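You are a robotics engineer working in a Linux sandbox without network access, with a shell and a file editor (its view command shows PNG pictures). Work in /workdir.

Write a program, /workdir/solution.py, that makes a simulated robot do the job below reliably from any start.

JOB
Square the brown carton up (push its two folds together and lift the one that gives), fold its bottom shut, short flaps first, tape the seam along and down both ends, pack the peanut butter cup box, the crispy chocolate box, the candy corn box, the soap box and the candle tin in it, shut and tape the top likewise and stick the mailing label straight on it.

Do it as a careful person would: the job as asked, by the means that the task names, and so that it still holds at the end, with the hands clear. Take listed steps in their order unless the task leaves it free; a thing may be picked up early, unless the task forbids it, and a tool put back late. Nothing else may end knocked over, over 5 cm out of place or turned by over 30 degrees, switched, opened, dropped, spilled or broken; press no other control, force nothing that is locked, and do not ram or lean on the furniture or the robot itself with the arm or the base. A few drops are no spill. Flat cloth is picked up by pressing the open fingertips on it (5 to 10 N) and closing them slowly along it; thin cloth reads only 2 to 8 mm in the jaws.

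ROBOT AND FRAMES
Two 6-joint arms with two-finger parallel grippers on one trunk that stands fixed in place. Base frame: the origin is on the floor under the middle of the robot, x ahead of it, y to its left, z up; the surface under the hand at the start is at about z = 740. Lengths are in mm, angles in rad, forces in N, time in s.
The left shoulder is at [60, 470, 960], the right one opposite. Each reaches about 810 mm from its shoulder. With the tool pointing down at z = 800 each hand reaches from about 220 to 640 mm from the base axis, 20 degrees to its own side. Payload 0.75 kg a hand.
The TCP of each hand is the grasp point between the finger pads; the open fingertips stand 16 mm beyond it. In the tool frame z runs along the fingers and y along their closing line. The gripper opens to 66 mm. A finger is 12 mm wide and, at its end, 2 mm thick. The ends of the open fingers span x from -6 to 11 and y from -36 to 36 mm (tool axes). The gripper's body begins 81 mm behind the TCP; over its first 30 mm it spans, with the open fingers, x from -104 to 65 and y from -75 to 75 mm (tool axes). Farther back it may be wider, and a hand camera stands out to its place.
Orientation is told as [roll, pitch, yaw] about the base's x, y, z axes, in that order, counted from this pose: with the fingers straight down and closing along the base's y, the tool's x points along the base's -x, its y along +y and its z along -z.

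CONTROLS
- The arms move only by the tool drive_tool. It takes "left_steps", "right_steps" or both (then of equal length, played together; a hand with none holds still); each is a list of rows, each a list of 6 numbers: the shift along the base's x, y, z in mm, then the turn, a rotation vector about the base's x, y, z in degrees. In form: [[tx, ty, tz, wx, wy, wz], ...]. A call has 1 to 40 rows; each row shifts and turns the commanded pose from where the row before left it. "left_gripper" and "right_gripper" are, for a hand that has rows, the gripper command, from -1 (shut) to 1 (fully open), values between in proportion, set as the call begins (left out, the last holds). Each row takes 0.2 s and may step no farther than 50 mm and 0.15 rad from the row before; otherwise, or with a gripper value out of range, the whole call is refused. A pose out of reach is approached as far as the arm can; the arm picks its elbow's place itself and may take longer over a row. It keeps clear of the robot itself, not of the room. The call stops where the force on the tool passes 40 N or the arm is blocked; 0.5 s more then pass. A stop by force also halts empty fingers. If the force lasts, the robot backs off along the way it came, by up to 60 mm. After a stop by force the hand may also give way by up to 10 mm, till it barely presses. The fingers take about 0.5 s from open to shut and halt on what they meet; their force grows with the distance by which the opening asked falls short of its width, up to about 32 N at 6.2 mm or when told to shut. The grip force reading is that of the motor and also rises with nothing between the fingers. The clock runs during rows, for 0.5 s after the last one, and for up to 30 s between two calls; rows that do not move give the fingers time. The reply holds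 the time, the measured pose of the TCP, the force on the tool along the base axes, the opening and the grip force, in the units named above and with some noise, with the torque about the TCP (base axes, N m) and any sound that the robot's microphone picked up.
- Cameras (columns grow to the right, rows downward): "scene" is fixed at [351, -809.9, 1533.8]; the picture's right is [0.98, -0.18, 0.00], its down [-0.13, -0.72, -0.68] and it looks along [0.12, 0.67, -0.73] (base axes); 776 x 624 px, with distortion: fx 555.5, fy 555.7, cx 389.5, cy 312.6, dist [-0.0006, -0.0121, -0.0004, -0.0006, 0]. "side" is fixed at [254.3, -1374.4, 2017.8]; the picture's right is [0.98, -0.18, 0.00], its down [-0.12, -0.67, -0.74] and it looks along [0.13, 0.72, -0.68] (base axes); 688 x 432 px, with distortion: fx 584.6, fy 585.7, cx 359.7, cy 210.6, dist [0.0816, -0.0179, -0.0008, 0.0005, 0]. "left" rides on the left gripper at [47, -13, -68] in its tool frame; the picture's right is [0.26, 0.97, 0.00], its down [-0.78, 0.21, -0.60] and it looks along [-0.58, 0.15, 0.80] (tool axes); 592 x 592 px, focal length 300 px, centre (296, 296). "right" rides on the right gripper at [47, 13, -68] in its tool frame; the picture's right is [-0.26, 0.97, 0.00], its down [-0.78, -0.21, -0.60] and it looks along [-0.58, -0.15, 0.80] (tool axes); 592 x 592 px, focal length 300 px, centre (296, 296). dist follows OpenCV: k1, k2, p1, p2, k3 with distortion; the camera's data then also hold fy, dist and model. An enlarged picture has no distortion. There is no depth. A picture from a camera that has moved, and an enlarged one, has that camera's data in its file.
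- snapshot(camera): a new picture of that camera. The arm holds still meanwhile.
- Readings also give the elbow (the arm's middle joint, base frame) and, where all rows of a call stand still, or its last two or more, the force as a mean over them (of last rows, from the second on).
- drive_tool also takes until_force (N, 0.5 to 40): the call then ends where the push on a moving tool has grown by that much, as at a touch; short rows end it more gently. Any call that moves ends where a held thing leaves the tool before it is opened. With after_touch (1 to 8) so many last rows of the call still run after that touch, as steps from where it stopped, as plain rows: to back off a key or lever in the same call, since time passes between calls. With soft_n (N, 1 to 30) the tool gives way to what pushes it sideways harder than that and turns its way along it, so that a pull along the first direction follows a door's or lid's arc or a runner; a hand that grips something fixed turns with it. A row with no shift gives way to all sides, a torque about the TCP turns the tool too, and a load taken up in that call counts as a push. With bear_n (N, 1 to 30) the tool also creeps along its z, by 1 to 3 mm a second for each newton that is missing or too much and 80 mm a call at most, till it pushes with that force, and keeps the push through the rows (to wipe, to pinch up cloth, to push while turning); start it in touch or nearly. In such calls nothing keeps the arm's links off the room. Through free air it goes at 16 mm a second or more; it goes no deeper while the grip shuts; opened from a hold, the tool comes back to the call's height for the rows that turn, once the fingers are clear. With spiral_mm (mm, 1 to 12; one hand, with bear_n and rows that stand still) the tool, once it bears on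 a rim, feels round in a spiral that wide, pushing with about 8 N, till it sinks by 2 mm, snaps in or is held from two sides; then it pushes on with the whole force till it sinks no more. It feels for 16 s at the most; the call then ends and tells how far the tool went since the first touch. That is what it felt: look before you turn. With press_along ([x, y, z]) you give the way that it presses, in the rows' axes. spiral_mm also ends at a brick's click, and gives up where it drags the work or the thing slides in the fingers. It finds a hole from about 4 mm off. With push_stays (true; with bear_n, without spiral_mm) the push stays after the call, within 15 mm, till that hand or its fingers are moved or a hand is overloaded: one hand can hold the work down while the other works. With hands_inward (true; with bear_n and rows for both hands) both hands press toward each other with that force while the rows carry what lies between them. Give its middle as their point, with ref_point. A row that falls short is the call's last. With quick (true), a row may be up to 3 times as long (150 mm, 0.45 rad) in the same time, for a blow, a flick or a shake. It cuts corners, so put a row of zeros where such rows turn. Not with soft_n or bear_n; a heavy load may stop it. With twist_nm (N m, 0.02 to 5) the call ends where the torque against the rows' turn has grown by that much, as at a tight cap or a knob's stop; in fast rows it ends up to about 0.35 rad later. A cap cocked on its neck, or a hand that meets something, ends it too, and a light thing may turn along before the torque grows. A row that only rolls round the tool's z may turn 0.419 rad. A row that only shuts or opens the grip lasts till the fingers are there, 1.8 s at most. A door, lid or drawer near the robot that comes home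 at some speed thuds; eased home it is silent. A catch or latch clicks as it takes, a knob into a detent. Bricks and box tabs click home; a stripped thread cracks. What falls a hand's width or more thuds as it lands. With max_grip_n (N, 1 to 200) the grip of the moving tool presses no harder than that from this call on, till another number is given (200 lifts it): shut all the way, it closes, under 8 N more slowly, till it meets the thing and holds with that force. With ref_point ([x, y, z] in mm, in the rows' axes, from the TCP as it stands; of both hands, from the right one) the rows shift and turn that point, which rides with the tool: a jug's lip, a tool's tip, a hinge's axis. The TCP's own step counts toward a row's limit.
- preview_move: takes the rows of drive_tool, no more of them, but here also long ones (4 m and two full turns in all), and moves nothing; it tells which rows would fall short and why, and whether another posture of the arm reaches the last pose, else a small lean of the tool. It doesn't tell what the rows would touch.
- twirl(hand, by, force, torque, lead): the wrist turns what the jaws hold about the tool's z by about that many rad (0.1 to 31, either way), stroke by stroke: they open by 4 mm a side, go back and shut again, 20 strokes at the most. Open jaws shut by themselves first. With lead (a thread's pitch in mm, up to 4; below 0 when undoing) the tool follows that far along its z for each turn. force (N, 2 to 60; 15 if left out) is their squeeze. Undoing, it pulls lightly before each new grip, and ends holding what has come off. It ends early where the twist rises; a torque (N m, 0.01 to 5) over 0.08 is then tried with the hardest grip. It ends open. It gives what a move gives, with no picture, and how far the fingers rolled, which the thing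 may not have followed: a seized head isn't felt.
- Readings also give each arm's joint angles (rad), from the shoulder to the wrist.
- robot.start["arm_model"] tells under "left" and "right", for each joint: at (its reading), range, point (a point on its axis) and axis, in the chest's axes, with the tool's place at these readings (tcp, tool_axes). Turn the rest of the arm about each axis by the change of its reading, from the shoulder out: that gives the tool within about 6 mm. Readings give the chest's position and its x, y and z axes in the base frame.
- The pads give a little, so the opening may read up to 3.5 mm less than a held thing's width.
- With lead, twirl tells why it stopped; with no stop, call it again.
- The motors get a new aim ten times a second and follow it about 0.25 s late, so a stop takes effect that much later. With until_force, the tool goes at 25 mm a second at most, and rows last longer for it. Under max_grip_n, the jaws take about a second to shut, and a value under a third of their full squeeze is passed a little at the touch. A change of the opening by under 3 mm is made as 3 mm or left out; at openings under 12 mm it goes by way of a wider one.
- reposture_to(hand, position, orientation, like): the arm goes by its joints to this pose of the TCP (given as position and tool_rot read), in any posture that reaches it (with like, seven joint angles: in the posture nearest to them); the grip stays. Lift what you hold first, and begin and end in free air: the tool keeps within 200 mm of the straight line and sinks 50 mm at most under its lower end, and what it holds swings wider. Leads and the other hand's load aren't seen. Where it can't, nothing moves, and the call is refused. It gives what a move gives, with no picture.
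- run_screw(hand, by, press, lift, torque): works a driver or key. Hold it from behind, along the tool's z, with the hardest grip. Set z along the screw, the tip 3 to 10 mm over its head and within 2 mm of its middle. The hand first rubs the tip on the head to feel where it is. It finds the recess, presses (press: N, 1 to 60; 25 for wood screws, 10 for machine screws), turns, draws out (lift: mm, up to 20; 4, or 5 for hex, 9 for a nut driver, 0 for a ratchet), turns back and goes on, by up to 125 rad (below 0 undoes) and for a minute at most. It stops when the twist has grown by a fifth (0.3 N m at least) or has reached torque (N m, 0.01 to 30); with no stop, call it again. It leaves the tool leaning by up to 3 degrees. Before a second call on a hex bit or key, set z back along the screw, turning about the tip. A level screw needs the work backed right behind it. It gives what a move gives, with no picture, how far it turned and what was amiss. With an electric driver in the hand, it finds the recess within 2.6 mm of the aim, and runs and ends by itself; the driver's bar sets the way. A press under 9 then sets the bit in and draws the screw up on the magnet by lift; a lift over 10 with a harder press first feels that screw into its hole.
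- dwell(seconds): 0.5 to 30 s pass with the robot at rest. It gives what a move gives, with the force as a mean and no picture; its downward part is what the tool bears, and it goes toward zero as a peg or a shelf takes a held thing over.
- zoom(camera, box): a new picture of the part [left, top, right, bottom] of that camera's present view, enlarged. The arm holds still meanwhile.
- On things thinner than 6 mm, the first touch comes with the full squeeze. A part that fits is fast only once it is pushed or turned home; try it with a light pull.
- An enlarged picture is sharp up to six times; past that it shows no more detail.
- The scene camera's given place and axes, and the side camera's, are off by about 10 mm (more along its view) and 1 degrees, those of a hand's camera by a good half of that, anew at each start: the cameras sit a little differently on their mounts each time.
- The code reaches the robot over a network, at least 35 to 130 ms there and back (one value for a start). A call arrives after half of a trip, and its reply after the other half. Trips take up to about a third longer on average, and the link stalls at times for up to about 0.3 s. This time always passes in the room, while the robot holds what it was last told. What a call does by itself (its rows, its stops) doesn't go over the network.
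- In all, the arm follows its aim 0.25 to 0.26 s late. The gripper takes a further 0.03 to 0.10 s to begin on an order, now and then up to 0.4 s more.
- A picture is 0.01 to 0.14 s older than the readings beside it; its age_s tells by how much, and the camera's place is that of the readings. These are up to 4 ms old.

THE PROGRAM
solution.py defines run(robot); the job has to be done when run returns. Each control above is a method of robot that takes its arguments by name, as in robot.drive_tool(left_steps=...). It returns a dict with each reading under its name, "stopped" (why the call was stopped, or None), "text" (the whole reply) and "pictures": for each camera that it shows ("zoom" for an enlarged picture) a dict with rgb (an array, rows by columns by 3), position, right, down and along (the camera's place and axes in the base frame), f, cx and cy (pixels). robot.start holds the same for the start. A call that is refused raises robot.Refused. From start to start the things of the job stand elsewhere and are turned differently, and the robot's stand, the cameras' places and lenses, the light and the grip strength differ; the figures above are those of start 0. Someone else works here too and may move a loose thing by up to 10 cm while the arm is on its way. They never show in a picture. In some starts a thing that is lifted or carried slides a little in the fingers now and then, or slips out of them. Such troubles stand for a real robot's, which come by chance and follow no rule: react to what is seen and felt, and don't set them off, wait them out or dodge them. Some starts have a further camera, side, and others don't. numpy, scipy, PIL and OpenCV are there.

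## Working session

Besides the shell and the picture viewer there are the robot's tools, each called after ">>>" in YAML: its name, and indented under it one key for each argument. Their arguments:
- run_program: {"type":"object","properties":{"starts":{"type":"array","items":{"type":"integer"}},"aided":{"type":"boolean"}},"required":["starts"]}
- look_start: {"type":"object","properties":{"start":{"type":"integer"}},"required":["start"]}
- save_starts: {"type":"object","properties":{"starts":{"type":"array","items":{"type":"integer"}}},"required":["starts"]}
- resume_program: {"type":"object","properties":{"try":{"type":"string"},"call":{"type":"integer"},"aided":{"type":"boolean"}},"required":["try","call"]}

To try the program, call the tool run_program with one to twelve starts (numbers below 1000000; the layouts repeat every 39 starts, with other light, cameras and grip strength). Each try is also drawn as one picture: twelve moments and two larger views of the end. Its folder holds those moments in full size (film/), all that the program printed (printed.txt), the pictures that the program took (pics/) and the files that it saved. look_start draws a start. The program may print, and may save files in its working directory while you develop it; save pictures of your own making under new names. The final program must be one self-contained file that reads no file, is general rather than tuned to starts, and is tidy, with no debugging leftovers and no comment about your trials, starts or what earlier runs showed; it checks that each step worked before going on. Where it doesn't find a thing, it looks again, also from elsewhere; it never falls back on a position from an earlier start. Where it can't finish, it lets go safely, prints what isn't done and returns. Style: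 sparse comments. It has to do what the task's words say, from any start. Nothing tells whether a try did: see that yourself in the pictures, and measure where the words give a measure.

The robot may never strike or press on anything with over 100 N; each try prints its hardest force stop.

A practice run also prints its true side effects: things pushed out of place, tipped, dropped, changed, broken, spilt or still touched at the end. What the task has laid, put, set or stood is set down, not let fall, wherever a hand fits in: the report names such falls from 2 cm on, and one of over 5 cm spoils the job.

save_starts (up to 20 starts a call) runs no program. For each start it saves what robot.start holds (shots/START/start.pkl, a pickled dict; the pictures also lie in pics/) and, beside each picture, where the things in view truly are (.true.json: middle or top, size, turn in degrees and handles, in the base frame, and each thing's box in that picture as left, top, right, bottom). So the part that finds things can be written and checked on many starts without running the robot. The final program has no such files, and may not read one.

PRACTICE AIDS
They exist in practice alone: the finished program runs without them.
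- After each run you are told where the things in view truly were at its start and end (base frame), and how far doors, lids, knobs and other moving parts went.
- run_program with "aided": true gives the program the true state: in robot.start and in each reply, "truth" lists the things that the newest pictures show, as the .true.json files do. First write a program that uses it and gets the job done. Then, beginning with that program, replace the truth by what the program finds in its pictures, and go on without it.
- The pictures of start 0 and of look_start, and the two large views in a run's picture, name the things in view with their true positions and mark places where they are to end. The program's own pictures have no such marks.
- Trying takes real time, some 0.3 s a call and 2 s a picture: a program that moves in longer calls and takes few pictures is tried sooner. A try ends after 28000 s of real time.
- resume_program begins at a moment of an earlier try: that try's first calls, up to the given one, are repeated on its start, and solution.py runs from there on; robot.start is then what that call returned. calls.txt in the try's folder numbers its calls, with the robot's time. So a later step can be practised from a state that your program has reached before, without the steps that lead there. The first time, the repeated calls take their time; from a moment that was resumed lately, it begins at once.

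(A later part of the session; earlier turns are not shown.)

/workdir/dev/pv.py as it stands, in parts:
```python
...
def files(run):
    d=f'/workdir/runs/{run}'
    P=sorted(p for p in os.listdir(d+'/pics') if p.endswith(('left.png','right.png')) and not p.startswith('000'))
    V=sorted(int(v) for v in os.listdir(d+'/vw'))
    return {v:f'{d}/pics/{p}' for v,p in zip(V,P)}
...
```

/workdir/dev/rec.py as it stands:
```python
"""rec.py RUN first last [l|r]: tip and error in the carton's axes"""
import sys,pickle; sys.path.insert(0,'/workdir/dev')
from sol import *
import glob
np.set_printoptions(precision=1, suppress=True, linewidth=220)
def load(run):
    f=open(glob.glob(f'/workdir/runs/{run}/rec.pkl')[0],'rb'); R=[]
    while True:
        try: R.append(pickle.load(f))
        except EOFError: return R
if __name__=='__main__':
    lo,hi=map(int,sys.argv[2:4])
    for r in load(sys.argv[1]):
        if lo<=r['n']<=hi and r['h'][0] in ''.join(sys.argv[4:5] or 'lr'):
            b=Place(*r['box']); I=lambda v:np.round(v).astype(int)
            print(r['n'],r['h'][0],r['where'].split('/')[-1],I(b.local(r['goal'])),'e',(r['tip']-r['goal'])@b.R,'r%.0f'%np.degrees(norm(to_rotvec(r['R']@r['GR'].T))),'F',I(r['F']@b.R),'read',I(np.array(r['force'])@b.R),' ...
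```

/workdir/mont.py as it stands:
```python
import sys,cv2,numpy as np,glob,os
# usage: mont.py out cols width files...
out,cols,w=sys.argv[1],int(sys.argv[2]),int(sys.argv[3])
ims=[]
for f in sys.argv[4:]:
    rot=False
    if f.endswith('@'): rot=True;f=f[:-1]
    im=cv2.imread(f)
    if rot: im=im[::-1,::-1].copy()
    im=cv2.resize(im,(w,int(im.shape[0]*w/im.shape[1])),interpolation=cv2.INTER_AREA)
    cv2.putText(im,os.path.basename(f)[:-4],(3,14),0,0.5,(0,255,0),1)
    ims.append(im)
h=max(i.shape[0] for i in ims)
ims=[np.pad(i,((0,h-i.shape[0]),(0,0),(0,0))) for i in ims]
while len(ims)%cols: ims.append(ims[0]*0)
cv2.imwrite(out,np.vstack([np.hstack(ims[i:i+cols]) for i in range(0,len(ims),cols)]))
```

>>> run_program:
  starts: [232,236,205,146,176,134,192,160]

```text
start 232: the program ran to its end; ended at 1366 s after 770 calls; force stops 1, the hardest at 40 N; side effects: parcel gun was dropped, not set down; parcel candle was dropped, not set down; parcel crispy was dropped, not set down; picture: runs/139_start232/film.png
truly, at the start (base frame, mm): brown carton middle [389.0, 125.0, 742.0], turned -90.0 degrees; peanut butter cup box middle [607.0, 482.0, 760.0], turned -5.0 degrees; brown carton inside top [344.0, 125.0, 828.0], turned -90.0 degrees; crispy chocolate box middle [600.0, 390.0, 759.0], turned -3.0 degrees; candy corn box middle [473.0, 493.0, 761.0], turned -8.0 degrees; soap box middle [470.0, 400.0, 761.0], turned -5.0 degrees; candle tin middle [380.0, 446.0, 764.0], turned -95.0 degrees; mailing label middle [414.0, -419.0, 821.0], turned -90.0 degrees; brown carton back wall middle [389.0, -45.0, 752.0], turned to 178.0 degrees (shut 90.0, open 0.0); brown carton back bottom flap middle [295.0, -45.0, 752.0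], turned to 0.0 degrees (shut 90.0, open 0.0); brown carton right bottom flap middle [299.0, -80.0, 745.0], turned to -0.0 degrees (shut 90.0, open 0.0); brown carton back top flap middle [483.0, -45.0, 752.0], turned to 0.0 degrees (shut 90.0, open 0.0); brown carton front bottom flap middle [295.0, 125.0, 742.0], turned to 0.0 degrees (shut 90.0, open 0.0); brown carton right top flap middle [479.0, -80.0, 745.0], turned to -0.0 degrees (shut 90.0, open 0.0); brown carton left wall middle [389.0, 160.0, 749.0], turned to 2.0 degrees (shut 90.0, open 0.0); brown carton left bottom flap middle [299.0, 160.0, 749.0], turned to 0.0 degrees (shut 90.0, open 0.0)
truly, at the end (base frame, mm): brown carton middle [428.0, 61.0, 792.0], turned -30.0 degrees; peanut butter cup box middle [343.0, -33.0, 761.0], turned -28.0 degrees; brown carton inside top [385.0, -14.0, 748.0], turned -30.0 degrees; crispy chocolate box middle [370.0, 38.0, 760.0], turned -30.0 degrees; candy corn box middle [372.0, 36.0, 788.0], turned -31.0 degrees; soap box middle [313.0, -15.0, 792.0], turned -28.0 degrees; candle tin middle [374.0, -46.0, 791.0], turned -125.0 degrees; mailing label middle [371.0, -50.0, 845.0], turned 61.0 degrees; brown carton back top flap middle [367.0, -54.0, 843.0], turned to 90.2 degrees (shut 90.0, open 0.0); brown carton left top flap middle [319.0, 25.0, 839.0], turned to 89.9 degrees (shut 90.0, open 0.0); brown carton front top flap middle [406.0, 24.0, 843.0], turned to 90.2 degrees (shut 90.0, open 0.0); brown carton back wall middle [346.0, -92.0, 792.0], turned to 91.6 degrees (shut 90.0, open 0.0); brown carton right top flap middle [455.0, -55.0, 838.0], turned to 92.1 degrees (shut 90.0, open 0.0); brown carton left wall middle [281.0, 45.0, 792.0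], turned to 88.4 degrees (shut 90.0, open 0.0); black tape gun middle [406.0, -279.0, 775.0], turned 0.0 degrees; brown carton right wall middle [493.0, -76.0, 792.0], turned to 88.4 degrees (shut 90.0, open 0.0)
truly, parts that move: brown carton back wall turns from 90 (shut) to 0 (open) degrees: 178 at the start, 45 to 178 on the way, 91.6 at the end; brown carton back bottom flap turns from 90 (shut) to 0 (open) degrees: 0 at the start, 0 to 90.5 on the way, 90 at the end; brown carton right bottom flap turns from 90 (shut) to 0 (open) degrees: -0 at the start, -0.4 to 155.3 on the way, 90 at the end; brown carton back top flap turns from 90 (shut) to 0 (open) degrees: 0 at the start, -1.5 to 90.3 on the way, 90.2 at the end; brown carton front bottom flap turns from 90 (shut) to 0 (open) degrees: 0 at the start, 0 to 90.5 on the way, 90 at the end; brown carton right top flap turns from 90 (shut) to 0 (open) degrees: -0 at the start, -0.1 to 152.3 on the way, 92.1 at the end; brown carton left wall turns from 90 (shut) to 0 (open) degrees: 2 at the start, 2 to 135 on the way, 88.4 at the end; brown carton left bottom flap turns from 90 (shut) to 0 (open) degrees: 0 at the start, -0.2 to 155.4 on the way, 89.7 at the end
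Trying to tape the bottom: gun let go on purpose
Trying to pack the crispy chocolate box: let go on purpose
Trying to pack the candle tin: let go on purpose
Trying to pack the candle tin: stopped in row 3 (left hand): the force on the tool passed its limit at 40 N (the readings are from after the stop); the commanded pose is now the measured one
Trying to pack the candle tin: stopped in row 5 (left hand): the held thing left the tool; the commanded pose is now the measured one
Trying to tape the top: gun let go on purpose
The label is 0.7 degrees off straight.

start 236: the program ran to its end; ended at 1337 s after 776 calls; force stops 0; side effects: none; picture: runs/139_start236/film.png
truly, at the start (base frame, mm): brown carton middle [442.0, 1.0, 742.0], turned -102.0 degrees; peanut butter cup box middle [337.0, 436.0, 760.0], turned 96.0 degrees; brown carton inside top [399.0, 10.0, 828.0], turned -102.0 degrees; crispy chocolate box middle [430.0, 445.0, 759.0], turned 98.0 degrees; candy corn box middle [350.0, 302.0, 761.0], turned 93.0 degrees; soap box middle [442.0, 316.0, 761.0], turned 96.0 degrees; candle tin middle [413.0, 219.0, 764.0], turned 6.0 degrees; mailing label middle [490.0, -537.0, 821.0], turned -79.0 degrees; brown carton back bottom flap middle [314.0, -145.0, 752.0], turned to 0.0 degrees (shut 90.0, open 0.0); brown carton front bottom flap middle [351.0, 21.0, 742.0], turned to 0.0 degrees (shut 90.0, open 0.0); brown carton back wall middle [406.0, -165.0, 752.0], turned to 178.0 degrees (shut 90.0, open 0.0); brown carton left bottom flap middle [362.0, 54.0, 749.0], turned to 0.0 degrees (shut 90.0, open 0.0); brown carton right bottom flap middle [311.0, -181.0, 745.0], turned to -0.0 degrees (shut 90.0, open 0.0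); brown carton left wall middle [450.0, 35.0, 749.0], turned to 2.0 degrees (shut 90.0, open 0.0); brown carton right wall middle [399.0, -200.0, 745.0], turned to 2.0 degrees (shut 90.0, open 0.0); brown carton back top flap middle [498.0, -185.0, 752.0], turned to 0.0 degrees (shut 90.0, open 0.0)
truly, at the end (base frame, mm): brown carton middle [437.0, 54.0, 792.0], turned -32.0 degrees; peanut butter cup box middle [342.0, -33.0, 761.0], turned 148.0 degrees; brown carton inside top [391.0, -19.0, 748.0], turned -32.0 degrees; crispy chocolate box middle [378.0, 35.0, 760.0], turned -32.0 degrees; candy corn box middle [375.0, 40.0, 788.0], turned 148.0 degrees; soap box middle [315.0, -10.0, 790.0], turned 145.0 degrees; candle tin middle [379.0, -44.0, 793.0], turned -57.0 degrees; mailing label middle [490.0, -537.0, 821.0], turned -79.0 degrees; brown carton back top flap middle [367.0, -66.0, 869.0], turned to 53.3 degrees (shut 90.0, open 0.0); brown carton front top flap middle [419.0, 25.0, 869.0], turned to 52.7 degrees (shut 90.0, open 0.0); brown carton left top flap middle [327.0, 23.0, 840.0], turned to 88.8 degrees (shut 90.0, open 0.0); brown carton back wall middle [349.0, -95.0, 792.0], turned to 91.8 degrees (shut 90.0, open 0.0); brown carton right top flap middle [459.0, -63.0, 836.0], turned to 94.6 degrees (shut 90.0, open 0.0); brown carton left wall middle [290.0, 45.0, 792.0], turned to 88.2 degrees (shut 90.0, open 0.0); brown carton right wall middle [496.0, -86.0, 792.0], turned to 88.2 degrees (shut 90.0, open 0.0); brown carton left bottom flap middle [327.0, 23.0, 745.0], turned to 89.7 degrees (shut 90.0, open 0.0)
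truly, parts that move: brown carton back bottom flap turns from 90 (shut) to 0 (open) degrees: 0 at the start, 0 to 90.5 on the way, 90 at the end; brown carton front bottom flap turns from 90 (shut) to 0 (open) degrees: 0 at the start, 0 to 90.5 on the way, 90 at the end; brown carton back wall turns from 90 (shut) to 0 (open) degrees: 178 at the start, 45 to 178 on the way, 91.8 at the end; brown carton left bottom flap turns from 90 (shut) to 0 (open) degrees: 0 at the start, -1.6 to 156.8 on the way, 89.7 at the end; brown carton right bottom flap turns from 90 (shut) to 0 (open) degrees: -0 at the start, -0.9 to 156.9 on the way, 91.4 at the end; brown carton left wall turns from 90 (shut) to 0 (open) degrees: 2 at the start, 2 to 135 on the way, 88.2 at the end; brown carton right wall turns from 90 (shut) to 0 (open) degrees: 2 at the start, 2 to 135 on the way, 88.2 at the end; brown carton back top flap turns from 90 (shut) to 0 (open) degrees: 0 at the start, -0.2 to 90.3 on the way, 53.3 at the end
Trying to tape the bottom: gun let go on purpose
Trying to pack the crispy chocolate box: let go on purpose
Trying to pack the crispy chocolate box: a finger has landed on the crispy chocolate box
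Trying to pack the candle tin: let go on purpose
Trying to tape the top: gun let go on purpose
Trying to tape the top: the tape gun is not to be seen
Trying to tape the top: the tape gun is not to be seen
Trying to tape the top: the tape gun is not to be seen
Trying to tape the top: the tape gun is not to be seen
Trying to tape the top: the tape gun is not to be seen
Trying to tape the top: the tape gun is not to be seen

start 205: the program ran to its end; ended at 982 s after 583 calls; force stops 0; side effects: parcel soap was dropped, not set down; soap box was let fall 20 cm into its place; picture: runs/139_start205/film.png
truly, at the start (base frame, mm): brown carton middle [401.0, 53.0, 742.0], turned -95.0 degrees; peanut butter cup box middle [482.0, 500.0, 760.0], turned 61.0 degrees; brown carton inside top [357.0, 57.0, 828.0], turned -95.0 degrees; crispy chocolate box middle [564.0, 455.0, 759.0], turned 63.0 degrees; candy corn box middle [417.0, 382.0, 761.0], turned 58.0 degrees; soap box middle [501.0, 341.0, 761.0], turned 61.0 degrees; candle tin middle [423.0, 278.0, 764.0], turned -29.0 degrees; mailing label middle [477.0, -487.0, 821.0], turned -88.0 degrees; brown carton back wall middle [385.0, -116.0, 752.0], turned to 178.0 degrees (shut 90.0, open 0.0); brown carton back bottom flap middle [292.0, -108.0, 752.0], turned to 0.0 degrees (shut 90.0, open 0.0); brown carton front bottom flap middle [308.0, 62.0, 742.0], turned to 0.0 degrees (shut 90.0, open 0.0); brown carton left wall middle [404.0, 88.0, 749.0], turned to 2.0 degrees (shut 90.0, open 0.0); brown carton right bottom flap middle [292.0, -143.0, 745.0], turned to -0.0 degrees (shut 90.0, open 0.0); brown carton left bottom flap middle [315.0, 96.0, 749.0], turned to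 0.0 degrees (shut 90.0, open 0.0); brown carton back top flap middle [479.0, -125.0, 752.0], turned to 0.0 degrees (shut 90.0, open 0.0); brown carton front top flap middle [494.0, 44.0, 742.0], turned to 0.0 degrees (shut 90.0, open 0.0)
truly, at the end (base frame, mm): brown carton middle [452.0, -2.0, 792.0], turned -91.0 degrees; peanut butter cup box middle [328.0, 34.0, 761.0], turned 91.0 degrees; brown carton inside top [366.0, 0.0, 748.0], turned -91.0 degrees; crispy chocolate box middle [399.0, 32.0, 760.0], turned 89.0 degrees; candy corn box middle [398.0, 41.0, 788.0], turned 88.0 degrees; soap box middle [473.0, 191.0, 769.0], turned 105.0 degrees; candle tin middle [577.0, 276.0, 758.0], turned -46.0 degrees; mailing label middle [477.0, -487.0, 821.0], turned -88.0 degrees; brown carton right top flap middle [363.0, -125.0, 882.0], turned to -0.2 degrees (shut 90.0, open 0.0); brown carton left top flap middle [368.0, 117.0, 882.0], turned to 1.5 degrees (shut 90.0, open 0.0); brown carton back top flap middle [279.0, -5.0, 886.0], turned to 0.5 degrees (shut 90.0, open 0.0); brown carton left wall middle [368.0, 118.0, 792.0], turned to 87.8 degrees (shut 90.0, open 0.0); brown carton right wall middle [363.0, -125.0, 792.0], turned to 87.8 degrees (shut 90.0, open 0.0); brown carton front top flap middle [451.0, -2.0, 886.0], turned to 1.5 degrees (shut 90.0, open 0.0); brown carton back wall middle [279.0, -5.0, 792.0], turned to 92.2 degrees (shut 90.0, open 0.0); brown carton right bottom flap middle [362.0, -82.0, 746.0], turned to 91.0 degrees (shut 90.0, open 0.0)
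truly, parts that move: brown carton back wall turns from 90 (shut) to 0 (open) degrees: 178 at the start, 45 to 178 on the way, 92.2 at the end; brown carton back bottom flap turns from 90 (shut) to 0 (open) degrees: 0 at the start, 0 to 90.5 on the way, 90.1 at the end; brown carton front bottom flap turns from 90 (shut) to 0 (open) degrees: 0 at the start, 0 to 90.5 on the way, 90.1 at the end; brown carton left wall turns from 90 (shut) to 0 (open) degrees: 2 at the start, 2 to 135 on the way, 87.8 at the end; brown carton right bottom flap turns from 90 (shut) to 0 (open) degrees: -0 at the start, -0.2 to 156.4 on the way, 91 at the end; brown carton left bottom flap turns from 90 (shut) to 0 (open) degrees: 0 at the start, -0.3 to 155 on the way, 89.8 at the end; brown carton back top flap turns from 90 (shut) to 0 (open) degrees: 0 at the start, -1 to 1.2 on the way, 0.5 at the end; brown carton front top flap turns from 90 (shut) to 0 (open) degrees: 0 at the start, 0 to 1.9 on the way, 1.5 at the end
Trying to tape the bottom: gun let go on purpose
Trying to pack the crispy chocolate box: let go on purpose
Trying to pack the soap box: let go on purpose
Trying to pack the soap box: the soap box is not in the hand
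Trying to pack the soap box: the soap box is not to be seen
Trying to pack the soap box: the soap box is not to be seen
Trying to pack the soap box: the soap box is not to be seen
Trying to pack the soap box: the soap box is not to be seen
Trying to pack the soap box: the soap box is not to be seen

start 146: the program ran to its end; ended at 1109 s after 661 calls; force stops 0; side effects: parcel corn was dropped, not set down; candy corn box was let fall 21 cm into its place; picture: runs/139_start146/film.png
truly, at the start (base frame, mm): brown carton middle [439.0, 75.0, 742.0], turned -90.0 degrees; peanut butter cup box middle [608.0, 418.0, 760.0], turned 15.0 degrees; brown carton inside top [394.0, 75.0, 828.0], turned -90.0 degrees; crispy chocolate box middle [632.0, 328.0, 759.0], turned 17.0 degrees; candy corn box middle [477.0, 382.0, 761.0], turned 12.0 degrees; soap box middle [507.0, 293.0, 761.0], turned 15.0 degrees; candle tin middle [407.0, 305.0, 764.0], turned -75.0 degrees; mailing label middle [464.0, -469.0, 821.0], turned -90.0 degrees; brown carton back bottom flap middle [345.0, -95.0, 752.0], turned to 0.0 degrees (shut 90.0, open 0.0); brown carton right bottom flap middle [349.0, -130.0, 745.0], turned to -0.0 degrees (shut 90.0, open 0.0); brown carton back wall middle [439.0, -95.0, 752.0], turned to 178.0 degrees (shut 90.0, open 0.0); brown carton front bottom flap middle [345.0, 75.0, 742.0], turned to 0.0 degrees (shut 90.0, open 0.0); brown carton right wall middle [439.0, -130.0, 745.0], turned to 2.0 degrees (shut 90.0, open 0.0); brown carton left bottom flap middle [349.0, 110.0, 749.0], turned to 0.0 degrees (shut 90.0, open 0.0); treat board middle [528.0, 349.0, 743.0], turned -75.0 degrees; brown carton left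 wall middle [439.0, 110.0, 749.0], turned to 2.0 degrees (shut 90.0, open 0.0)
truly, at the end (base frame, mm): brown carton middle [408.0, 0.0, 792.0], turned -74.0 degrees; peanut butter cup box middle [274.0, -3.0, 761.0], turned -74.0 degrees; brown carton inside top [324.0, -25.0, 748.0], turned -74.0 degrees; crispy chocolate box middle [346.0, 21.0, 760.0], turned -74.0 degrees; candy corn box middle [482.0, 194.0, 768.0], turned -35.0 degrees; soap box middle [507.0, 293.0, 761.0], turned 15.0 degrees; candle tin middle [312.0, 353.0, 758.0], turned -124.0 degrees; mailing label middle [464.0, -469.0, 821.0], turned -90.0 degrees; brown carton left top flap middle [290.0, 92.0, 882.0], turned to 1.5 degrees (shut 90.0, open 0.0); brown carton right top flap middle [358.0, -140.0, 882.0], turned to 1.4 degrees (shut 90.0, open 0.0); brown carton back top flap middle [242.0, -48.0, 886.0], turned to 1.4 degrees (shut 90.0, open 0.0); brown carton front top flap middle [407.0, -1.0, 886.0], turned to 1.4 degrees (shut 90.0, open 0.0); brown carton left wall middle [290.0, 93.0, 792.0], turned to 90.2 degrees (shut 90.0, open 0.0); brown carton right wall middle [358.0, -141.0, 792.0], turned to 90.2 degrees (shut 90.0, open 0.0); brown carton back wall middle [241.0, -48.0, 792.0], turned to 89.8 degrees (shut 90.0, open 0.0); brown carton left bottom flap middle [302.0, 51.0, 746.0], turned to 89.9 degrees (shut 90.0, open 0.0)
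truly, parts that move: brown carton back bottom flap turns from 90 (shut) to 0 (open) degrees: 0 at the start, 0 to 90.5 on the way, 90.1 at the end; brown carton right bottom flap turns from 90 (shut) to 0 (open) degrees: -0 at the start, -0.4 to 155.5 on the way, 90.5 at the end; brown carton back wall turns from 90 (shut) to 0 (open) degrees: 178 at the start, 45 to 178 on the way, 89.8 at the end; brown carton front bottom flap turns from 90 (shut) to 0 (open) degrees: 0 at the start, 0 to 90.5 on the way, 90.2 at the end; brown carton right wall turns from 90 (shut) to 0 (open) degrees: 2 at the start, 2 to 135 on the way, 90.2 at the end; brown carton left bottom flap turns from 90 (shut) to 0 (open) degrees: 0 at the start, -0.6 to 155.7 on the way, 89.9 at the end; brown carton left wall turns from 90 (shut) to 0 (open) degrees: 2 at the start, 2 to 135 on the way, 90.2 at the end; brown carton right top flap turns from 90 (shut) to 0 (open) degrees: -0 at the start, -0.2 to 2.2 on the way, 1.4 at the end
Trying to square the carton up: the fold does not give
Trying to tape the bottom: gun let go on purpose
Trying to pack the peanut butter cup box: let go on purpose
Trying to pack the candy corn box: let go on purpose
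Trying to pack the candy corn box: the candy corn box is not in the hand
Trying to pack the candy corn box: the candy corn box is not to be seen
Trying to pack the candy corn box: the candy corn box is not to be seen
Trying to pack the candy corn box: the candy corn box is not to be seen
Trying to pack the candy corn box: the candy corn box is not to be seen
Trying to pack the candy corn box: the candy corn box is not to be seen

start 176: the program ran to its end; ended at 1344 s after 718 calls; force stops 0; side effects: parcel gun was dropped, not set down; parcel cups was dropped, not set down; parcel corn was dropped, not set down; picture: runs/139_start176/film.png
truly, at the start (base frame, mm): brown carton middle [473.0, 14.0, 742.0], turned -93.0 degrees; peanut butter cup box middle [462.0, 267.0, 760.0], turned -91.0 degrees; brown carton inside top [429.0, 16.0, 828.0], turned -93.0 degrees; crispy chocolate box middle [369.0, 269.0, 759.0], turned -89.0 degrees; candy corn box middle [464.0, 402.0, 761.0], turned -94.0 degrees; soap box middle [371.0, 399.0, 761.0], turned -91.0 degrees; candle tin middle [411.0, 491.0, 764.0], turned 179.0 degrees; mailing label middle [452.0, -552.0, 821.0], turned -95.0 degrees; brown carton front bottom flap middle [380.0, 19.0, 742.0], turned to 0.0 degrees (shut 90.0, open 0.0); brown carton back bottom flap middle [370.0, -150.0, 752.0], turned to 0.0 degrees (shut 90.0, open 0.0); brown carton left bottom flap middle [385.0, 54.0, 749.0], turned to 0.0 degrees (shut 90.0, open 0.0); brown carton back wall middle [463.0, -156.0, 752.0], turned to 178.0 degrees (shut 90.0, open 0.0); brown carton left wall middle [475.0, 49.0, 749.0], turned to 2.0 degrees (shut 90.0, open 0.0); brown carton front top flap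 middle [567.0, 8.0, 742.0], turned to 0.0 degrees (shut 90.0, open 0.0); brown carton back top flap middle [557.0, -161.0, 752.0], turned to 0.0 degrees (shut 90.0, open 0.0); brown carton left top flap middle [565.0, 44.0, 749.0], turned to 0.0 degrees (shut 90.0, open 0.0)
truly, at the end (base frame, mm): brown carton middle [439.0, 62.0, 792.0], turned -30.0 degrees; peanut butter cup box middle [357.0, -40.0, 760.0], turned 152.0 degrees; brown carton inside top [396.0, -13.0, 748.0], turned -30.0 degrees; crispy chocolate box middle [380.0, 37.0, 760.0], turned -30.0 degrees; candy corn box middle [386.0, 41.0, 788.0], turned -31.0 degrees; soap box middle [324.0, -7.0, 792.0], turned -30.0 degrees; candle tin middle [387.0, -44.0, 791.0], turned 145.0 degrees; mailing label middle [384.0, -51.0, 845.0], turned 60.0 degrees; brown carton back top flap middle [379.0, -54.0, 843.0], turned to 90.2 degrees (shut 90.0, open 0.0); brown carton left top flap middle [331.0, 26.0, 839.0], turned to 89.9 degrees (shut 90.0, open 0.0); brown carton front top flap middle [417.0, 25.0, 843.0], turned to 90.1 degrees (shut 90.0, open 0.0); brown carton back wall middle [358.0, -91.0, 792.0], turned to 92.2 degrees (shut 90.0, open 0.0); brown carton right top flap middle [466.0, -55.0, 838.0], turned to 91.9 degrees (shut 90.0, open 0.0); brown carton left wall middle [292.0, 46.0, 792.0], turned to 87.8 degrees (shut 90.0, open 0.0); brown carton right wall middle [504.0, -75.0, 792.0], turned to 87.8 degrees (shut 90.0, open 0.0); brown carton left bottom flap middle [331.0, 26.0, 745.0], turned to 89.7 degrees (shut 90.0, open 0.0)
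truly, parts that move: brown carton front bottom flap turns from 90 (shut) to 0 (open) degrees: 0 at the start, 0 to 90.5 on the way, 90 at the end; brown carton back bottom flap turns from 90 (shut) to 0 (open) degrees: 0 at the start, 0 to 90.4 on the way, 90 at the end; brown carton left bottom flap turns from 90 (shut) to 0 (open) degrees: 0 at the start, 0 to 154.7 on the way, 89.7 at the end; brown carton back wall turns from 90 (shut) to 0 (open) degrees: 178 at the start, 45 to 178 on the way, 92.2 at the end; brown carton left wall turns from 90 (shut) to 0 (open) degrees: 2 at the start, 2 to 135 on the way, 87.8 at the end; brown carton front top flap turns from 90 (shut) to 0 (open) degrees: 0 at the start, -0.1 to 90.3 on the way, 90.1 at the end; brown carton back top flap turns from 90 (shut) to 0 (open) degrees: 0 at the start, -1.1 to 90.3 on the way, 90.2 at the end; brown carton left top flap turns from 90 (shut) to 0 (open) degrees: 0 at the start, 0 to 102.8 on the way, 89.9 at the end
Trying to tape the bottom: gun let go on purpose
Trying to pack the peanut butter cup box: let go on purpose
Trying to pack the candy corn box: let go on purpose
Trying to tape the top: gun let go on purpose
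The label is 0.3 degrees off straight.

start 134: the program ran to its end; ended at 1414 s after 761 calls; force stops 0; side effects: parcel crispy was dropped, not set down; parcel gun was dropped, not set down; parcel soap was dropped, not set down; picture: runs/139_start134/film.png
truly, at the start (base frame, mm): brown carton middle [389.0, 75.0, 742.0], turned -90.0 degrees; peanut butter cup box middle [673.0, 384.0, 760.0], turned -30.0 degrees; brown carton inside top [344.0, 75.0, 828.0], turned -90.0 degrees; crispy chocolate box middle [626.0, 304.0, 759.0], turned -28.0 degrees; candy corn box middle [556.0, 452.0, 761.0], turned -33.0 degrees; soap box middle [513.0, 369.0, 761.0], turned -30.0 degrees; candle tin middle [452.0, 449.0, 764.0], turned -120.0 degrees; mailing label middle [414.0, -469.0, 821.0], turned -90.0 degrees; brown carton back wall middle [389.0, -95.0, 752.0], turned to 178.0 degrees (shut 90.0, open 0.0); brown carton back bottom flap middle [295.0, -95.0, 752.0], turned to 0.0 degrees (shut 90.0, open 0.0); brown carton front bottom flap middle [295.0, 75.0, 742.0], turned to 0.0 degrees (shut 90.0, open 0.0); brown carton left wall middle [389.0, 110.0, 749.0], turned to 2.0 degrees (shut 90.0, open 0.0); brown carton left bottom flap middle [299.0, 110.0, 749.0], turned to 0.0 degrees (shut 90.0, open 0.0); brown carton right wall middle [389.0, -130.0, 745.0], turned to 2.0 degrees (shut 90.0, open 0.0); brown carton right bottom flap middle [299.0, -130.0, 745.0], turned to -0.0 degrees (shut 90.0, open 0.0); brown carton back top flap middle [483.0, -95.0, 752.0], turned to 0.0 degrees (shut 90.0, open 0.0)
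truly, at the end (base frame, mm): brown carton middle [426.0, 71.0, 792.0], turned -29.0 degrees; peanut butter cup box middle [343.0, -23.0, 761.0], turned -29.0 degrees; brown carton inside top [384.0, -5.0, 748.0], turned -29.0 degrees; crispy chocolate box middle [370.0, 47.0, 760.0], turned -30.0 degrees; candy corn box middle [368.0, 46.0, 788.0], turned -29.0 degrees; soap box middle [299.0, 3.0, 790.0], turned -27.0 degrees; candle tin middle [369.0, -35.0, 793.0], turned -146.0 degrees; mailing label middle [369.0, -42.0, 845.0], turned 61.0 degrees; brown carton back top flap middle [368.0, -46.0, 843.0], turned to 90.2 degrees (shut 90.0, open 0.0); brown carton left top flap middle [318.0, 33.0, 839.0], turned to 89.9 degrees (shut 90.0, open 0.0); brown carton front top flap middle [405.0, 33.0, 843.0], turned to 90.2 degrees (shut 90.0, open 0.0); brown carton back wall middle [347.0, -84.0, 792.0], turned to 92.2 degrees (shut 90.0, open 0.0); brown carton right top flap middle [455.0, -46.0, 836.0], turned to 93.7 degrees (shut 90.0, open 0.0); brown carton left wall middle [280.0, 52.0, 792.0], turned to 87.8 degrees (shut 90.0, open 0.0); brown carton right wall middle [493.0, -66.0, 792.0], turned to 87.8 degrees (shut 90.0, open 0.0); black tape gun middle [413.0, -330.0, 775.0], turned 0.0 degrees
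truly, parts that move: brown carton back wall turns from 90 (shut) to 0 (open) degrees: 178 at the start, 45 to 178 on the way, 92.2 at the end; brown carton back bottom flap turns from 90 (shut) to 0 (open) degrees: 0 at the start, 0 to 90.5 on the way, 90 at the end; brown carton front bottom flap turns from 90 (shut) to 0 (open) degrees: 0 at the start, 0 to 90.5 on the way, 90 at the end; brown carton left wall turns from 90 (shut) to 0 (open) degrees: 2 at the start, 2 to 135 on the way, 87.8 at the end; brown carton left bottom flap turns from 90 (shut) to 0 (open) degrees: 0 at the start, -0.3 to 155.6 on the way, 89.7 at the end; brown carton right wall turns from 90 (shut) to 0 (open) degrees: 2 at the start, 2 to 135 on the way, 87.8 at the end; brown carton right bottom flap turns from 90 (shut) to 0 (open) degrees: -0 at the start, -0.1 to 155.3 on the way, 90 at the end; brown carton back top flap turns from 90 (shut) to 0 (open) degrees: 0 at the start, 0 to 90.3 on the way, 90.2 at the end
Trying to tape the bottom: gun let go on purpose
Trying to pack the crispy chocolate box: let go on purpose
Trying to pack the soap box: let go on purpose
Trying to tape the top: gun let go on purpose
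The label is 0.1 degrees off straight.

start 192: the program ran to its end; ended at 1419 s after 699 calls; force stops 0; side effects: parcel candle was dropped, not set down; picture: runs/139_start192/film.png
truly, at the start (base frame, mm): brown carton middle [389.0, 225.0, 742.0], turned -90.0 degrees; peanut butter cup box middle [385.0, 532.0, 760.0], turned 166.0 degrees; brown carton inside top [344.0, 225.0, 828.0], turned -90.0 degrees; crispy chocolate box middle [407.0, 622.0, 759.0], turned 168.0 degrees; candy corn box middle [516.0, 500.0, 761.0], turned 163.0 degrees; soap box middle [534.0, 591.0, 761.0], turned 166.0 degrees; candle tin middle [615.0, 532.0, 764.0], turned 76.0 degrees; mailing label middle [414.0, -319.0, 821.0], turned -90.0 degrees; brown carton back bottom flap middle [295.0, 55.0, 752.0], turned to 0.0 degrees (shut 90.0, open 0.0); brown carton right bottom flap middle [299.0, 20.0, 745.0], turned to -0.0 degrees (shut 90.0, open 0.0); brown carton back wall middle [389.0, 55.0, 752.0], turned to 178.0 degrees (shut 90.0, open 0.0); brown carton right wall middle [389.0, 20.0, 745.0], turned to 2.0 degrees (shut 90.0, open 0.0); brown carton back top flap middle [483.0, 55.0, 752.0], turned to 0.0 degrees (shut 90.0, open 0.0); brown carton right top flap middle [479.0, 20.0, 745.0], turned to -0.0 degrees (shut 90.0, open 0.0); brown carton front bottom flap middle [295.0, 225.0, 742.0], turned to 0.0 degrees (shut 90.0, open 0.0); brown carton left bottom flap middle [299.0, 260.0, 749.0], turned to 0.0 degrees (shut 90.0, open 0.0)
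truly, at the end (base frame, mm): brown carton middle [360.0, 162.0, 759.0], turned -36.0 degrees; peanut butter cup box middle [303.0, 133.0, 821.0], turned 143.0 degrees; brown carton inside top [318.0, 104.0, 825.0], turned -36.0 degrees; crispy chocolate box middle [322.0, 139.0, 773.0], turned 142.0 degrees; candy corn box middle [356.0, 146.0, 782.0], turned 142.0 degrees; soap box middle [320.0, 156.0, 830.0], turned 143.0 degrees; candle tin middle [440.0, 201.0, 758.0], turned 15.0 degrees; mailing label middle [414.0, -319.0, 821.0], turned -90.0 degrees; brown carton back top flap middle [377.0, 186.0, 953.0], turned to 0.8 degrees (shut 90.0, open 0.0); brown carton back wall middle [326.0, 114.0, 922.0], turned to 90.1 degrees (shut 90.0, open 0.0); brown carton left top flap middle [294.0, 277.0, 871.0], turned to 1.2 degrees (shut 90.0, open 0.0); brown carton back bottom flap middle [306.0, 87.0, 864.0], turned to 90.0 degrees (shut 90.0, open 0.0); brown carton left wall middle [244.0, 209.0, 841.0], turned to 89.9 degrees (shut 90.0, open 0.0); brown carton left bottom flap middle [253.0, 148.0, 825.0], turned to 89.7 degrees (shut 90.0, open 0.0); brown carton right top flap middle [491.0, 136.0, 871.0], turned to 0.6 degrees (shut 90.0, open 0.0); brown carton right bottom flap middle [381.0, 56.0, 824.0], turned to 89.7 degrees (shut 90.0, open 0.0)
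truly, parts that move: brown carton back bottom flap turns from 90 (shut) to 0 (open) degrees: 0 at the start, 0 to 90.5 on the way, 90 at the end; brown carton right bottom flap turns from 90 (shut) to 0 (open) degrees: -0 at the start, -3.7 to 155.8 on the way, 89.7 at the end; brown carton back wall turns from 90 (shut) to 0 (open) degrees: 178 at the start, 45 to 178 on the way, 90.1 at the end; brown carton right wall turns from 90 (shut) to 0 (open) degrees: 2 at the start, 2 to 135 on the way, 89.9 at the end; brown carton back top flap turns from 90 (shut) to 0 (open) degrees: 0 at the start, -0.4 to 2.7 on the way, 0.8 at the end; brown carton right top flap turns from 90 (shut) to 0 (open) degrees: -0 at the start, -0.4 to 2.2 on the way, 0.6 at the end; brown carton front bottom flap turns from 90 (shut) to 0 (open) degrees: 0 at the start, 0 to 90.5 on the way, 90 at the end; brown carton left bottom flap turns from 90 (shut) to 0 (open) degrees: 0 at the start, -3.6 to 154.4 on the way, 89.7 at the end
Trying to tape the bottom: gun let go on purpose
Trying to tape the bottom: stopped in row 12 (right hand): the held thing left the tool; the commanded pose is now the measured one
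Trying to pack the crispy chocolate box: let go on purpose
Trying to pack the candle tin: let go on purpose
Trying to pack the candle tin: the carton is not to be seen

start 160: the program ran to its end; ended at 1362 s after 764 calls; force stops 1, the hardest at 54 N; side effects: parcel soap was dropped, not set down; parcel gun was dropped, not set down; parcel crispy was dropped, not set down; picture: runs/139_start160/film.png
truly, at the start (base frame, mm): brown carton middle [389.0, 125.0, 742.0], turned -90.0 degrees; peanut butter cup box middle [398.0, 327.0, 760.0], turned 178.0 degrees; brown carton inside top [344.0, 125.0, 828.0], turned -90.0 degrees; crispy chocolate box middle [400.0, 420.0, 759.0], turned -180.0 degrees; candy corn box middle [533.0, 323.0, 761.0], turned 175.0 degrees; soap box middle [530.0, 416.0, 761.0], turned 178.0 degrees; candle tin middle [622.0, 375.0, 764.0], turned 88.0 degrees; mailing label middle [414.0, -419.0, 821.0], turned -90.0 degrees; brown carton back bottom flap middle [295.0, -45.0, 752.0], turned to 0.0 degrees (shut 90.0, open 0.0); brown carton right bottom flap middle [299.0, -80.0, 745.0], turned to -0.0 degrees (shut 90.0, open 0.0); brown carton front bottom flap middle [295.0, 125.0, 742.0], turned to 0.0 degrees (shut 90.0, open 0.0); brown carton back wall middle [389.0, -45.0, 752.0], turned to 178.0 degrees (shut 90.0, open 0.0); brown carton left bottom flap middle [299.0, 160.0, 749.0], turned to 0.0 degrees (shut 90.0, open 0.0); brown carton right wall middle [389.0, -80.0, 745.0], turned to 2.0 degrees (shut 90.0, open 0.0); brown carton left wall middle [389.0, 160.0, 749.0], turned to 2.0 degrees (shut 90.0, open 0.0); brown carton back top flap middle [483.0, -45.0, 752.0], turned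 to 0.0 degrees (shut 90.0, open 0.0)
truly, at the end (base frame, mm): brown carton middle [428.0, 59.0, 792.0], turned -30.0 degrees; peanut butter cup box middle [340.0, -39.0, 761.0], turned 152.0 degrees; brown carton inside top [384.0, -16.0, 748.0], turned -30.0 degrees; crispy chocolate box middle [366.0, 36.0, 760.0], turned 150.0 degrees; candy corn box middle [368.0, 38.0, 788.0], turned 151.0 degrees; soap box middle [301.0, -11.0, 790.0], turned 152.0 degrees; candle tin middle [372.0, -45.0, 793.0], turned 68.0 degrees; mailing label middle [373.0, -53.0, 845.0], turned 59.0 degrees; brown carton left top flap middle [320.0, 23.0, 839.0], turned to 89.9 degrees (shut 90.0, open 0.0); brown carton back top flap middle [368.0, -57.0, 843.0], turned to 90.2 degrees (shut 90.0, open 0.0); brown carton front top flap middle [406.0, 22.0, 843.0], turned to 90.2 degrees (shut 90.0, open 0.0); brown carton back wall middle [346.0, -94.0, 792.0], turned to 92.2 degrees (shut 90.0, open 0.0); brown carton right top flap middle [455.0, -58.0, 835.0], turned to 95.0 degrees (shut 90.0, open 0.0); brown carton left wall middle [282.0, 44.0, 792.0], turned to 87.8 degrees (shut 90.0, open 0.0); black tape gun middle [411.0, -278.0, 775.0], turned -1.0 degrees; brown carton right wall middle [492.0, -79.0, 792.0], turned to 87.8 degrees (shut 90.0, open 0.0)
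truly, parts that move: brown carton back bottom flap turns from 90 (shut) to 0 (open) degrees: 0 at the start, 0 to 90.5 on the way, 90 at the end; brown carton right bottom flap turns from 90 (shut) to 0 (open) degrees: -0 at the start, -0.4 to 156.2 on the way, 90.5 at the end; brown carton front bottom flap turns from 90 (shut) to 0 (open) degrees: 0 at the start, 0 to 90.5 on the way, 90 at the end; brown carton back wall turns from 90 (shut) to 0 (open) degrees: 178 at the start, 45 to 178 on the way, 92.2 at the end; brown carton left bottom flap turns from 90 (shut) to 0 (open) degrees: 0 at the start, -0.3 to 155.9 on the way, 89.7 at the end; brown carton right wall turns from 90 (shut) to 0 (open) degrees: 2 at the start, 2 to 135 on the way, 87.8 at the end; brown carton left wall turns from 90 (shut) to 0 (open) degrees: 2 at the start, 2 to 135 on the way, 87.8 at the end; brown carton back top flap turns from 90 (shut) to 0 (open) degrees: 0 at the start, 0 to 90.3 on the way, 90.2 at the end
Trying to tape the bottom: gun let go on purpose
Trying to pack the crispy chocolate box: let go on purpose
Trying to pack the soap box: let go on purpose
Trying to pack the soap box: stopped in row 1 (left hand): the force on the tool passed its limit at 54 N (the readings are from after the stop); the commanded pose is now the measured one
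Trying to tape the top: gun let go on purpose
The label is 0.3 degrees off straight.
```

```bash
cd /workdir; ./lg 139_start192 | sed -n '/candle tin @/,$p' | cut -c1-150 | head -20; ./lg 139_start236 | sed -n '/tape the top @/,$p' | cut -c1-150 | head -12; grep -h "SLIDE\|CLEAR\|SHIFT\|STOP" runs/139_*/log.txt | cut -c1-130; ls runs/139_start192/*.png runs/139_start236/film/ runs/139_start160/*.png runs/139_start205/*.png runs/139_start146/*.png
```

```text
-- pack the candle tin @511 t=962
  PRINT let go on purpose
  heard 525:thud
-- pack the candle tin #1 @541 t=1002
  area 150
  area 75
  area 125
  inside False
  [552] candle ti moved[-8.4 35. ] 0 s0.57 
  [564] upri [284.2  25.2   5.9] d[12.6  2.7] 6 sl92  s0.31
  TEXT 569 pack/fetch/make_room/make_room/twist right hand OOR: row 10 (row 10: the arm would meet the robot's body; short by 3.0 mm and 0.017 rad)
  TEXT 570 pack/fetch/make_room/make_room/twist right hand OOR: row 1 (row 1: the arm would meet the robot's body; short by 14.0 mm and 0.0 rad)
  unseen s0.21
  PRINT the carton is not to be seen
  unseen s0.20
  unseen s0.21
  unseen s0.20
  unseen s0.20
  unseen s0.19
  unseen s0.20
-- tape the top @620 t=1074
  [633] tape gun moved[ 17.9 -20. ] -2 s0.85 
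  PRINT gun let go on purpose
-- tape the top #1 @656 t=1139
  PRINT the tape gun is not to be seen
  [676] upri [390.7 -18.8  58.4] d[-2.3 -1. ] -0 sl92  s0.36
-- tape the top #2 @676 t=1172
  PRINT the tape gun is not to be seen
-- tape the top #3 @696 t=1204
  PRINT the tape gun is not to be seen
  [716] upri [391.2 -16.1  58.8] d[2.3 0.8] 0 sl92  s0.36
-- tape the top #4 @716 t=1237
  SLIDE (514.6, -351.0) turned 28.9 (548.2, -379.9) turned -0.0
  SLIDE (545.4, -360.3) turned 21.4 (548.2, -379.9) turned -0.0
  SLIDE (593.6, -365.8) turned 22.3 (595.4, -382.5) turned -0.3
  SHIFT gap 41 -> 120 (370.1, 19.8) turned 1.0 (322.3, -27.0) turned 15.5
  SLIDE (547.2, -336.7) turned 9.8 (552.4, -319.7) turned 0.7
  CLEAR [ 6. 24.]
  STOP 475 pack/fetch/pick/pick stopped in row 1 (left hand): the force on the tool passed its limit at 54 N (the readings are fro
  SLIDE (557.3, -340.9) turned 5.9 (552.4, -319.7) turned 0.7
  SLIDE (577.1, -463.6) turned 17.0 (589.8, -479.2) turned -5.3
  CLEAR [14. 60.]
  CLEAR [14. 69.]
  SLIDE (589.3, -451.5) turned 16.3 (589.8, -479.2) turned -5.3
  SLIDE (535.6, -222.4) turned 17.7 (555.1, -228.9) turned 0.1
  STOP 210 tape/take_gun/take_gun stopped in row 12 (right hand): the held thing left the tool; the commanded pose is now the meas
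  SLIDE (543.7, -226.2) turned 17.1 (555.1, -228.9) turned 0.1
  SLIDE (504.0, -308.3) turned 25.1 (551.9, -323.1) turned 0.5
  SHIFT gap 49 -> 126 (368.4, 20.2) turned 1.8 (321.3, 9.5) turned 17.1
  STOP 493 pack/fetch/pick/pick stopped in row 3 (left hand): the force on the tool passed its limit at 40 N (the readings are fro
  STOP 517 pack/fetch/pick/pick stopped in row 5 (left hand): the held thing left the tool; the commanded pose is now the measured
  SLIDE (557.6, -332.5) turned 13.8 (551.9, -323.1) turned 0.5
  SLIDE (581.8, -424.1) turned 26.8 (609.1, -412.6) turned 11.7
  SHIFT gap 28 -> 126 (356.6, 8.9) turned 1.2 (343.1, -33.0) turned 35.8
runs/139_start146/film.png
runs/139_start146/p367_dropped.png
runs/139_start146/p419_shifted.png
runs/139_start146/p507_dropped.png
runs/139_start160/film.png
runs/139_start160/p349_dropped.png
runs/139_start160/p446_dropped.png
runs/139_start192/film.png
runs/139_start192/p398_dropped.png
runs/139_start192/p527_dropped.png
runs/139_start205/film.png
runs/139_start205/p329_dropped.png
runs/139_start205/p426_dropped.png

runs/139_start236/film/:
00_0s.png
01_59s.png
02_101s.png
03_147s.png
04_217s.png
05_302s.png
06_470s.png
07_654s.png
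08_855s.png
09_1009s.png
10_1181s.png
11_1337s.png
```

```bash
cd /workdir && F=$(./py - <<'EOF'
import sys; sys.path.insert(0,'/workdir/dev')
import pv
a=pv.files('139_start236'); b=pv.files('139_start192'); c=pv.files('139_start205'); d=pv.files('139_start146')
print(a[min(k for k in a if k>656)], b[563], b[max(k for k in b if k<582)], c[max(c)-0 if 0 else min(k for k in c if k>470)])
EOF
); python3 mont.py v/a.png 4 400 $F runs/139_start192/p527_dropped.png runs/139_start205/p426_dropped.png runs/139_start146/p507_dropped.png runs/139_start160/p446_dropped.png; ./py dev/rec.py 139_start192 555 574 lr | cut -c1-120; ./py dev/rec.py 139_start160 468 476 l | cut -c1-120;  ./py dev/rec.py 139_start232 488 494 l | cut -c1-120
```

```text
555 r approach [ -85 -120  833] e [-0.5 -1.  -2.5] r1 F [0 0 0] read [-2 -3 -1] o66 
556 r approach [ -85 -120  833] e [ 0.8  0.2 -0.8] r0 F [0 0 0] read [-2 -4  0] o66 
557 l twist [ 69 104 823] e [22.9 26.9  5.8] r3 F [0 0 0] read [12  6  3] o66 
557 r twist [ -69 -104  823] e [-6.2 -0.9  3.9] r1 F [0 0 0] read [-11 -19  10] o66 
558 l twist [-40  97 823] e [32.4 27.1  5.3] r5 F [0 0 0] read [12  9  4] o66 
558 r twist [-160 -123  823] e [ 8.  -2.5  1.8] r2 F [0 0 0] read [ 1 -2 -1] o66 
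559 l twist [-24 116 833] e [ 0.4  1.6 -1. ] r0 F [0 0 0] read [ 1 -1 -3] o66 
559 r twist [-176 -142  833] e [2.2 1.  2.9] r0 F [0 0 0] read [ 1  4 -2] o66 
560 l rise [-24 116 954] e [-0.2  1.5  0.4] r0 F [0 0 0] read [ 1  0 -3] o66 
560 r rise [-176 -142  954] e [-1.3  1.2 -2.5] r0 F [0 0 0] read [ 0  1 -3] o66 
561 l inspect [-127  157 1045] e [-0.4  1.3 -1.5] r1 F [0 0 0] read [ 3 -2  1] o66 
561 r inspect [-106 -185 1045] e [ 1.3 -0.8 -1.8] r0 F [0 0 0] read [3 3 2] o66 
565 l approach [ 85 120 954] e [0.9 0.6 0.3] r0 F [0 0 0] read [-3  4 -1] o66 
565 r approach [ -85 -120  954] e [-0.4 -0.7 -0.5] r0 F [0 0 0] read [-1 -3 -2] o66 
566 l approach [ 85 120 833] e [0.3 1.2 1. ] r0 F [0 0 0] read [0 0 2] o66 
566 r approach [ -85 -120  833] e [-0.7 -0.2  2.2] r1 F [0 0 0] read [-1  0  6] o66 
567 r approach [ -85 -120  833] e [ 0.8 -0.6 -1.1] r0 F [0 0 0] read [1 0 4] o66 
568 l twist [ 69 104 823] e [23.9 18.3  2.5] r3 F [0 0 0] read [ 7 12  8] o66 
568 r twist [ -69 -104  823] e [-7.9 -0.8  0.5] r1 F [0 0 0] read [-16 -22  16] o66 
569 l twist [ 72  91 823] e [30.5 24.4  0.2] r4 F [0 0 0] read [ 3 17  4] o66 
569 r twist [-97 -94 823] e [18.4 -9.5  0.5] r4 F [0 0 0] read [ -5 -13   9] o65 
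570 l twist [ 92 106 833] e [ 9.6  9.5 -6.8] r2 F [0 0 0] read [ 4  7 -6] o66 
570 r twist [-118 -109  833] e [38.1  5.5 -9.5] r4 F [0 0 0] read [ -5 -13   9] o65 
571 l rise [ 92 106 954] e [  9.7   6.4 -11.4] r3 F [0 0 0] read [ 7  7 -6] o66 
571 r rise [-118 -109  954] e [ 28.2   8.1 -21.1] r5 F [0 0 0] read [-6 -6 -5] o66 
572 l inspect [ -15  171 1045] e [-13.8  -9.5  -8.8] r1 F [0 0 0] read [ 2 -3  2] o66 
572 r inspect [ -44 -171 1045] e [ 36.7  11.7 -16.8] r5 F [0 0 0] read [4 3 1] o66 
469 l seek [ 50 184 937] e [-1.3  1.6 -2.8] r1 F [0 0 0] read [ 3 -3  1] o66 
472 l pick [ 50 184 937] e [-1.   2.5 -3.1] r1 F [0 0 0] read [ 3 -2  1] o66 
473 l pick [106 167 860] e [ 0.4  3.3 -0.6] r0 F [0 0 0] read [-4  4  1] o66 
474 l pick [106 167 796] e [14.7 -5.9 37. ] r4 F [0 0 0] read [-5  8 35] o65 
475 l pick [106 167 796] e [15.2 -6.2 37.9] r5 F [0 0 0] read [-4  3  1] o66 
476 l let_go [121 161 834] e [ 0.7 -0.   1.4] r0 F [0 0 0] read [-2  2 -3] o66 
488 l seek [ 80 181 943] e [ 0.2  1.8 -2.3] r0 F [0 0 0] read [ 3 -4  1] o66 
491 l pick [ 80 181 943] e [ 1.3  2.6 -2.6] r0 F [0 0 0] read [ 3 -4  0] o66 
492 l pick [125 159 860] e [1.1 1.5 0.9] r0 F [0 0 0] read [-2  5  2] o66 
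493 l pick [125 159 802] e [ 7.1 -9.6 29.7] r4 F [0 0 0] read [-1  2  2] o65 
494 l let_go [132 149 832] e [ 0.9 -0.6  1.4] r0 F [0 0 0] read [-1  2  0] o66 
```

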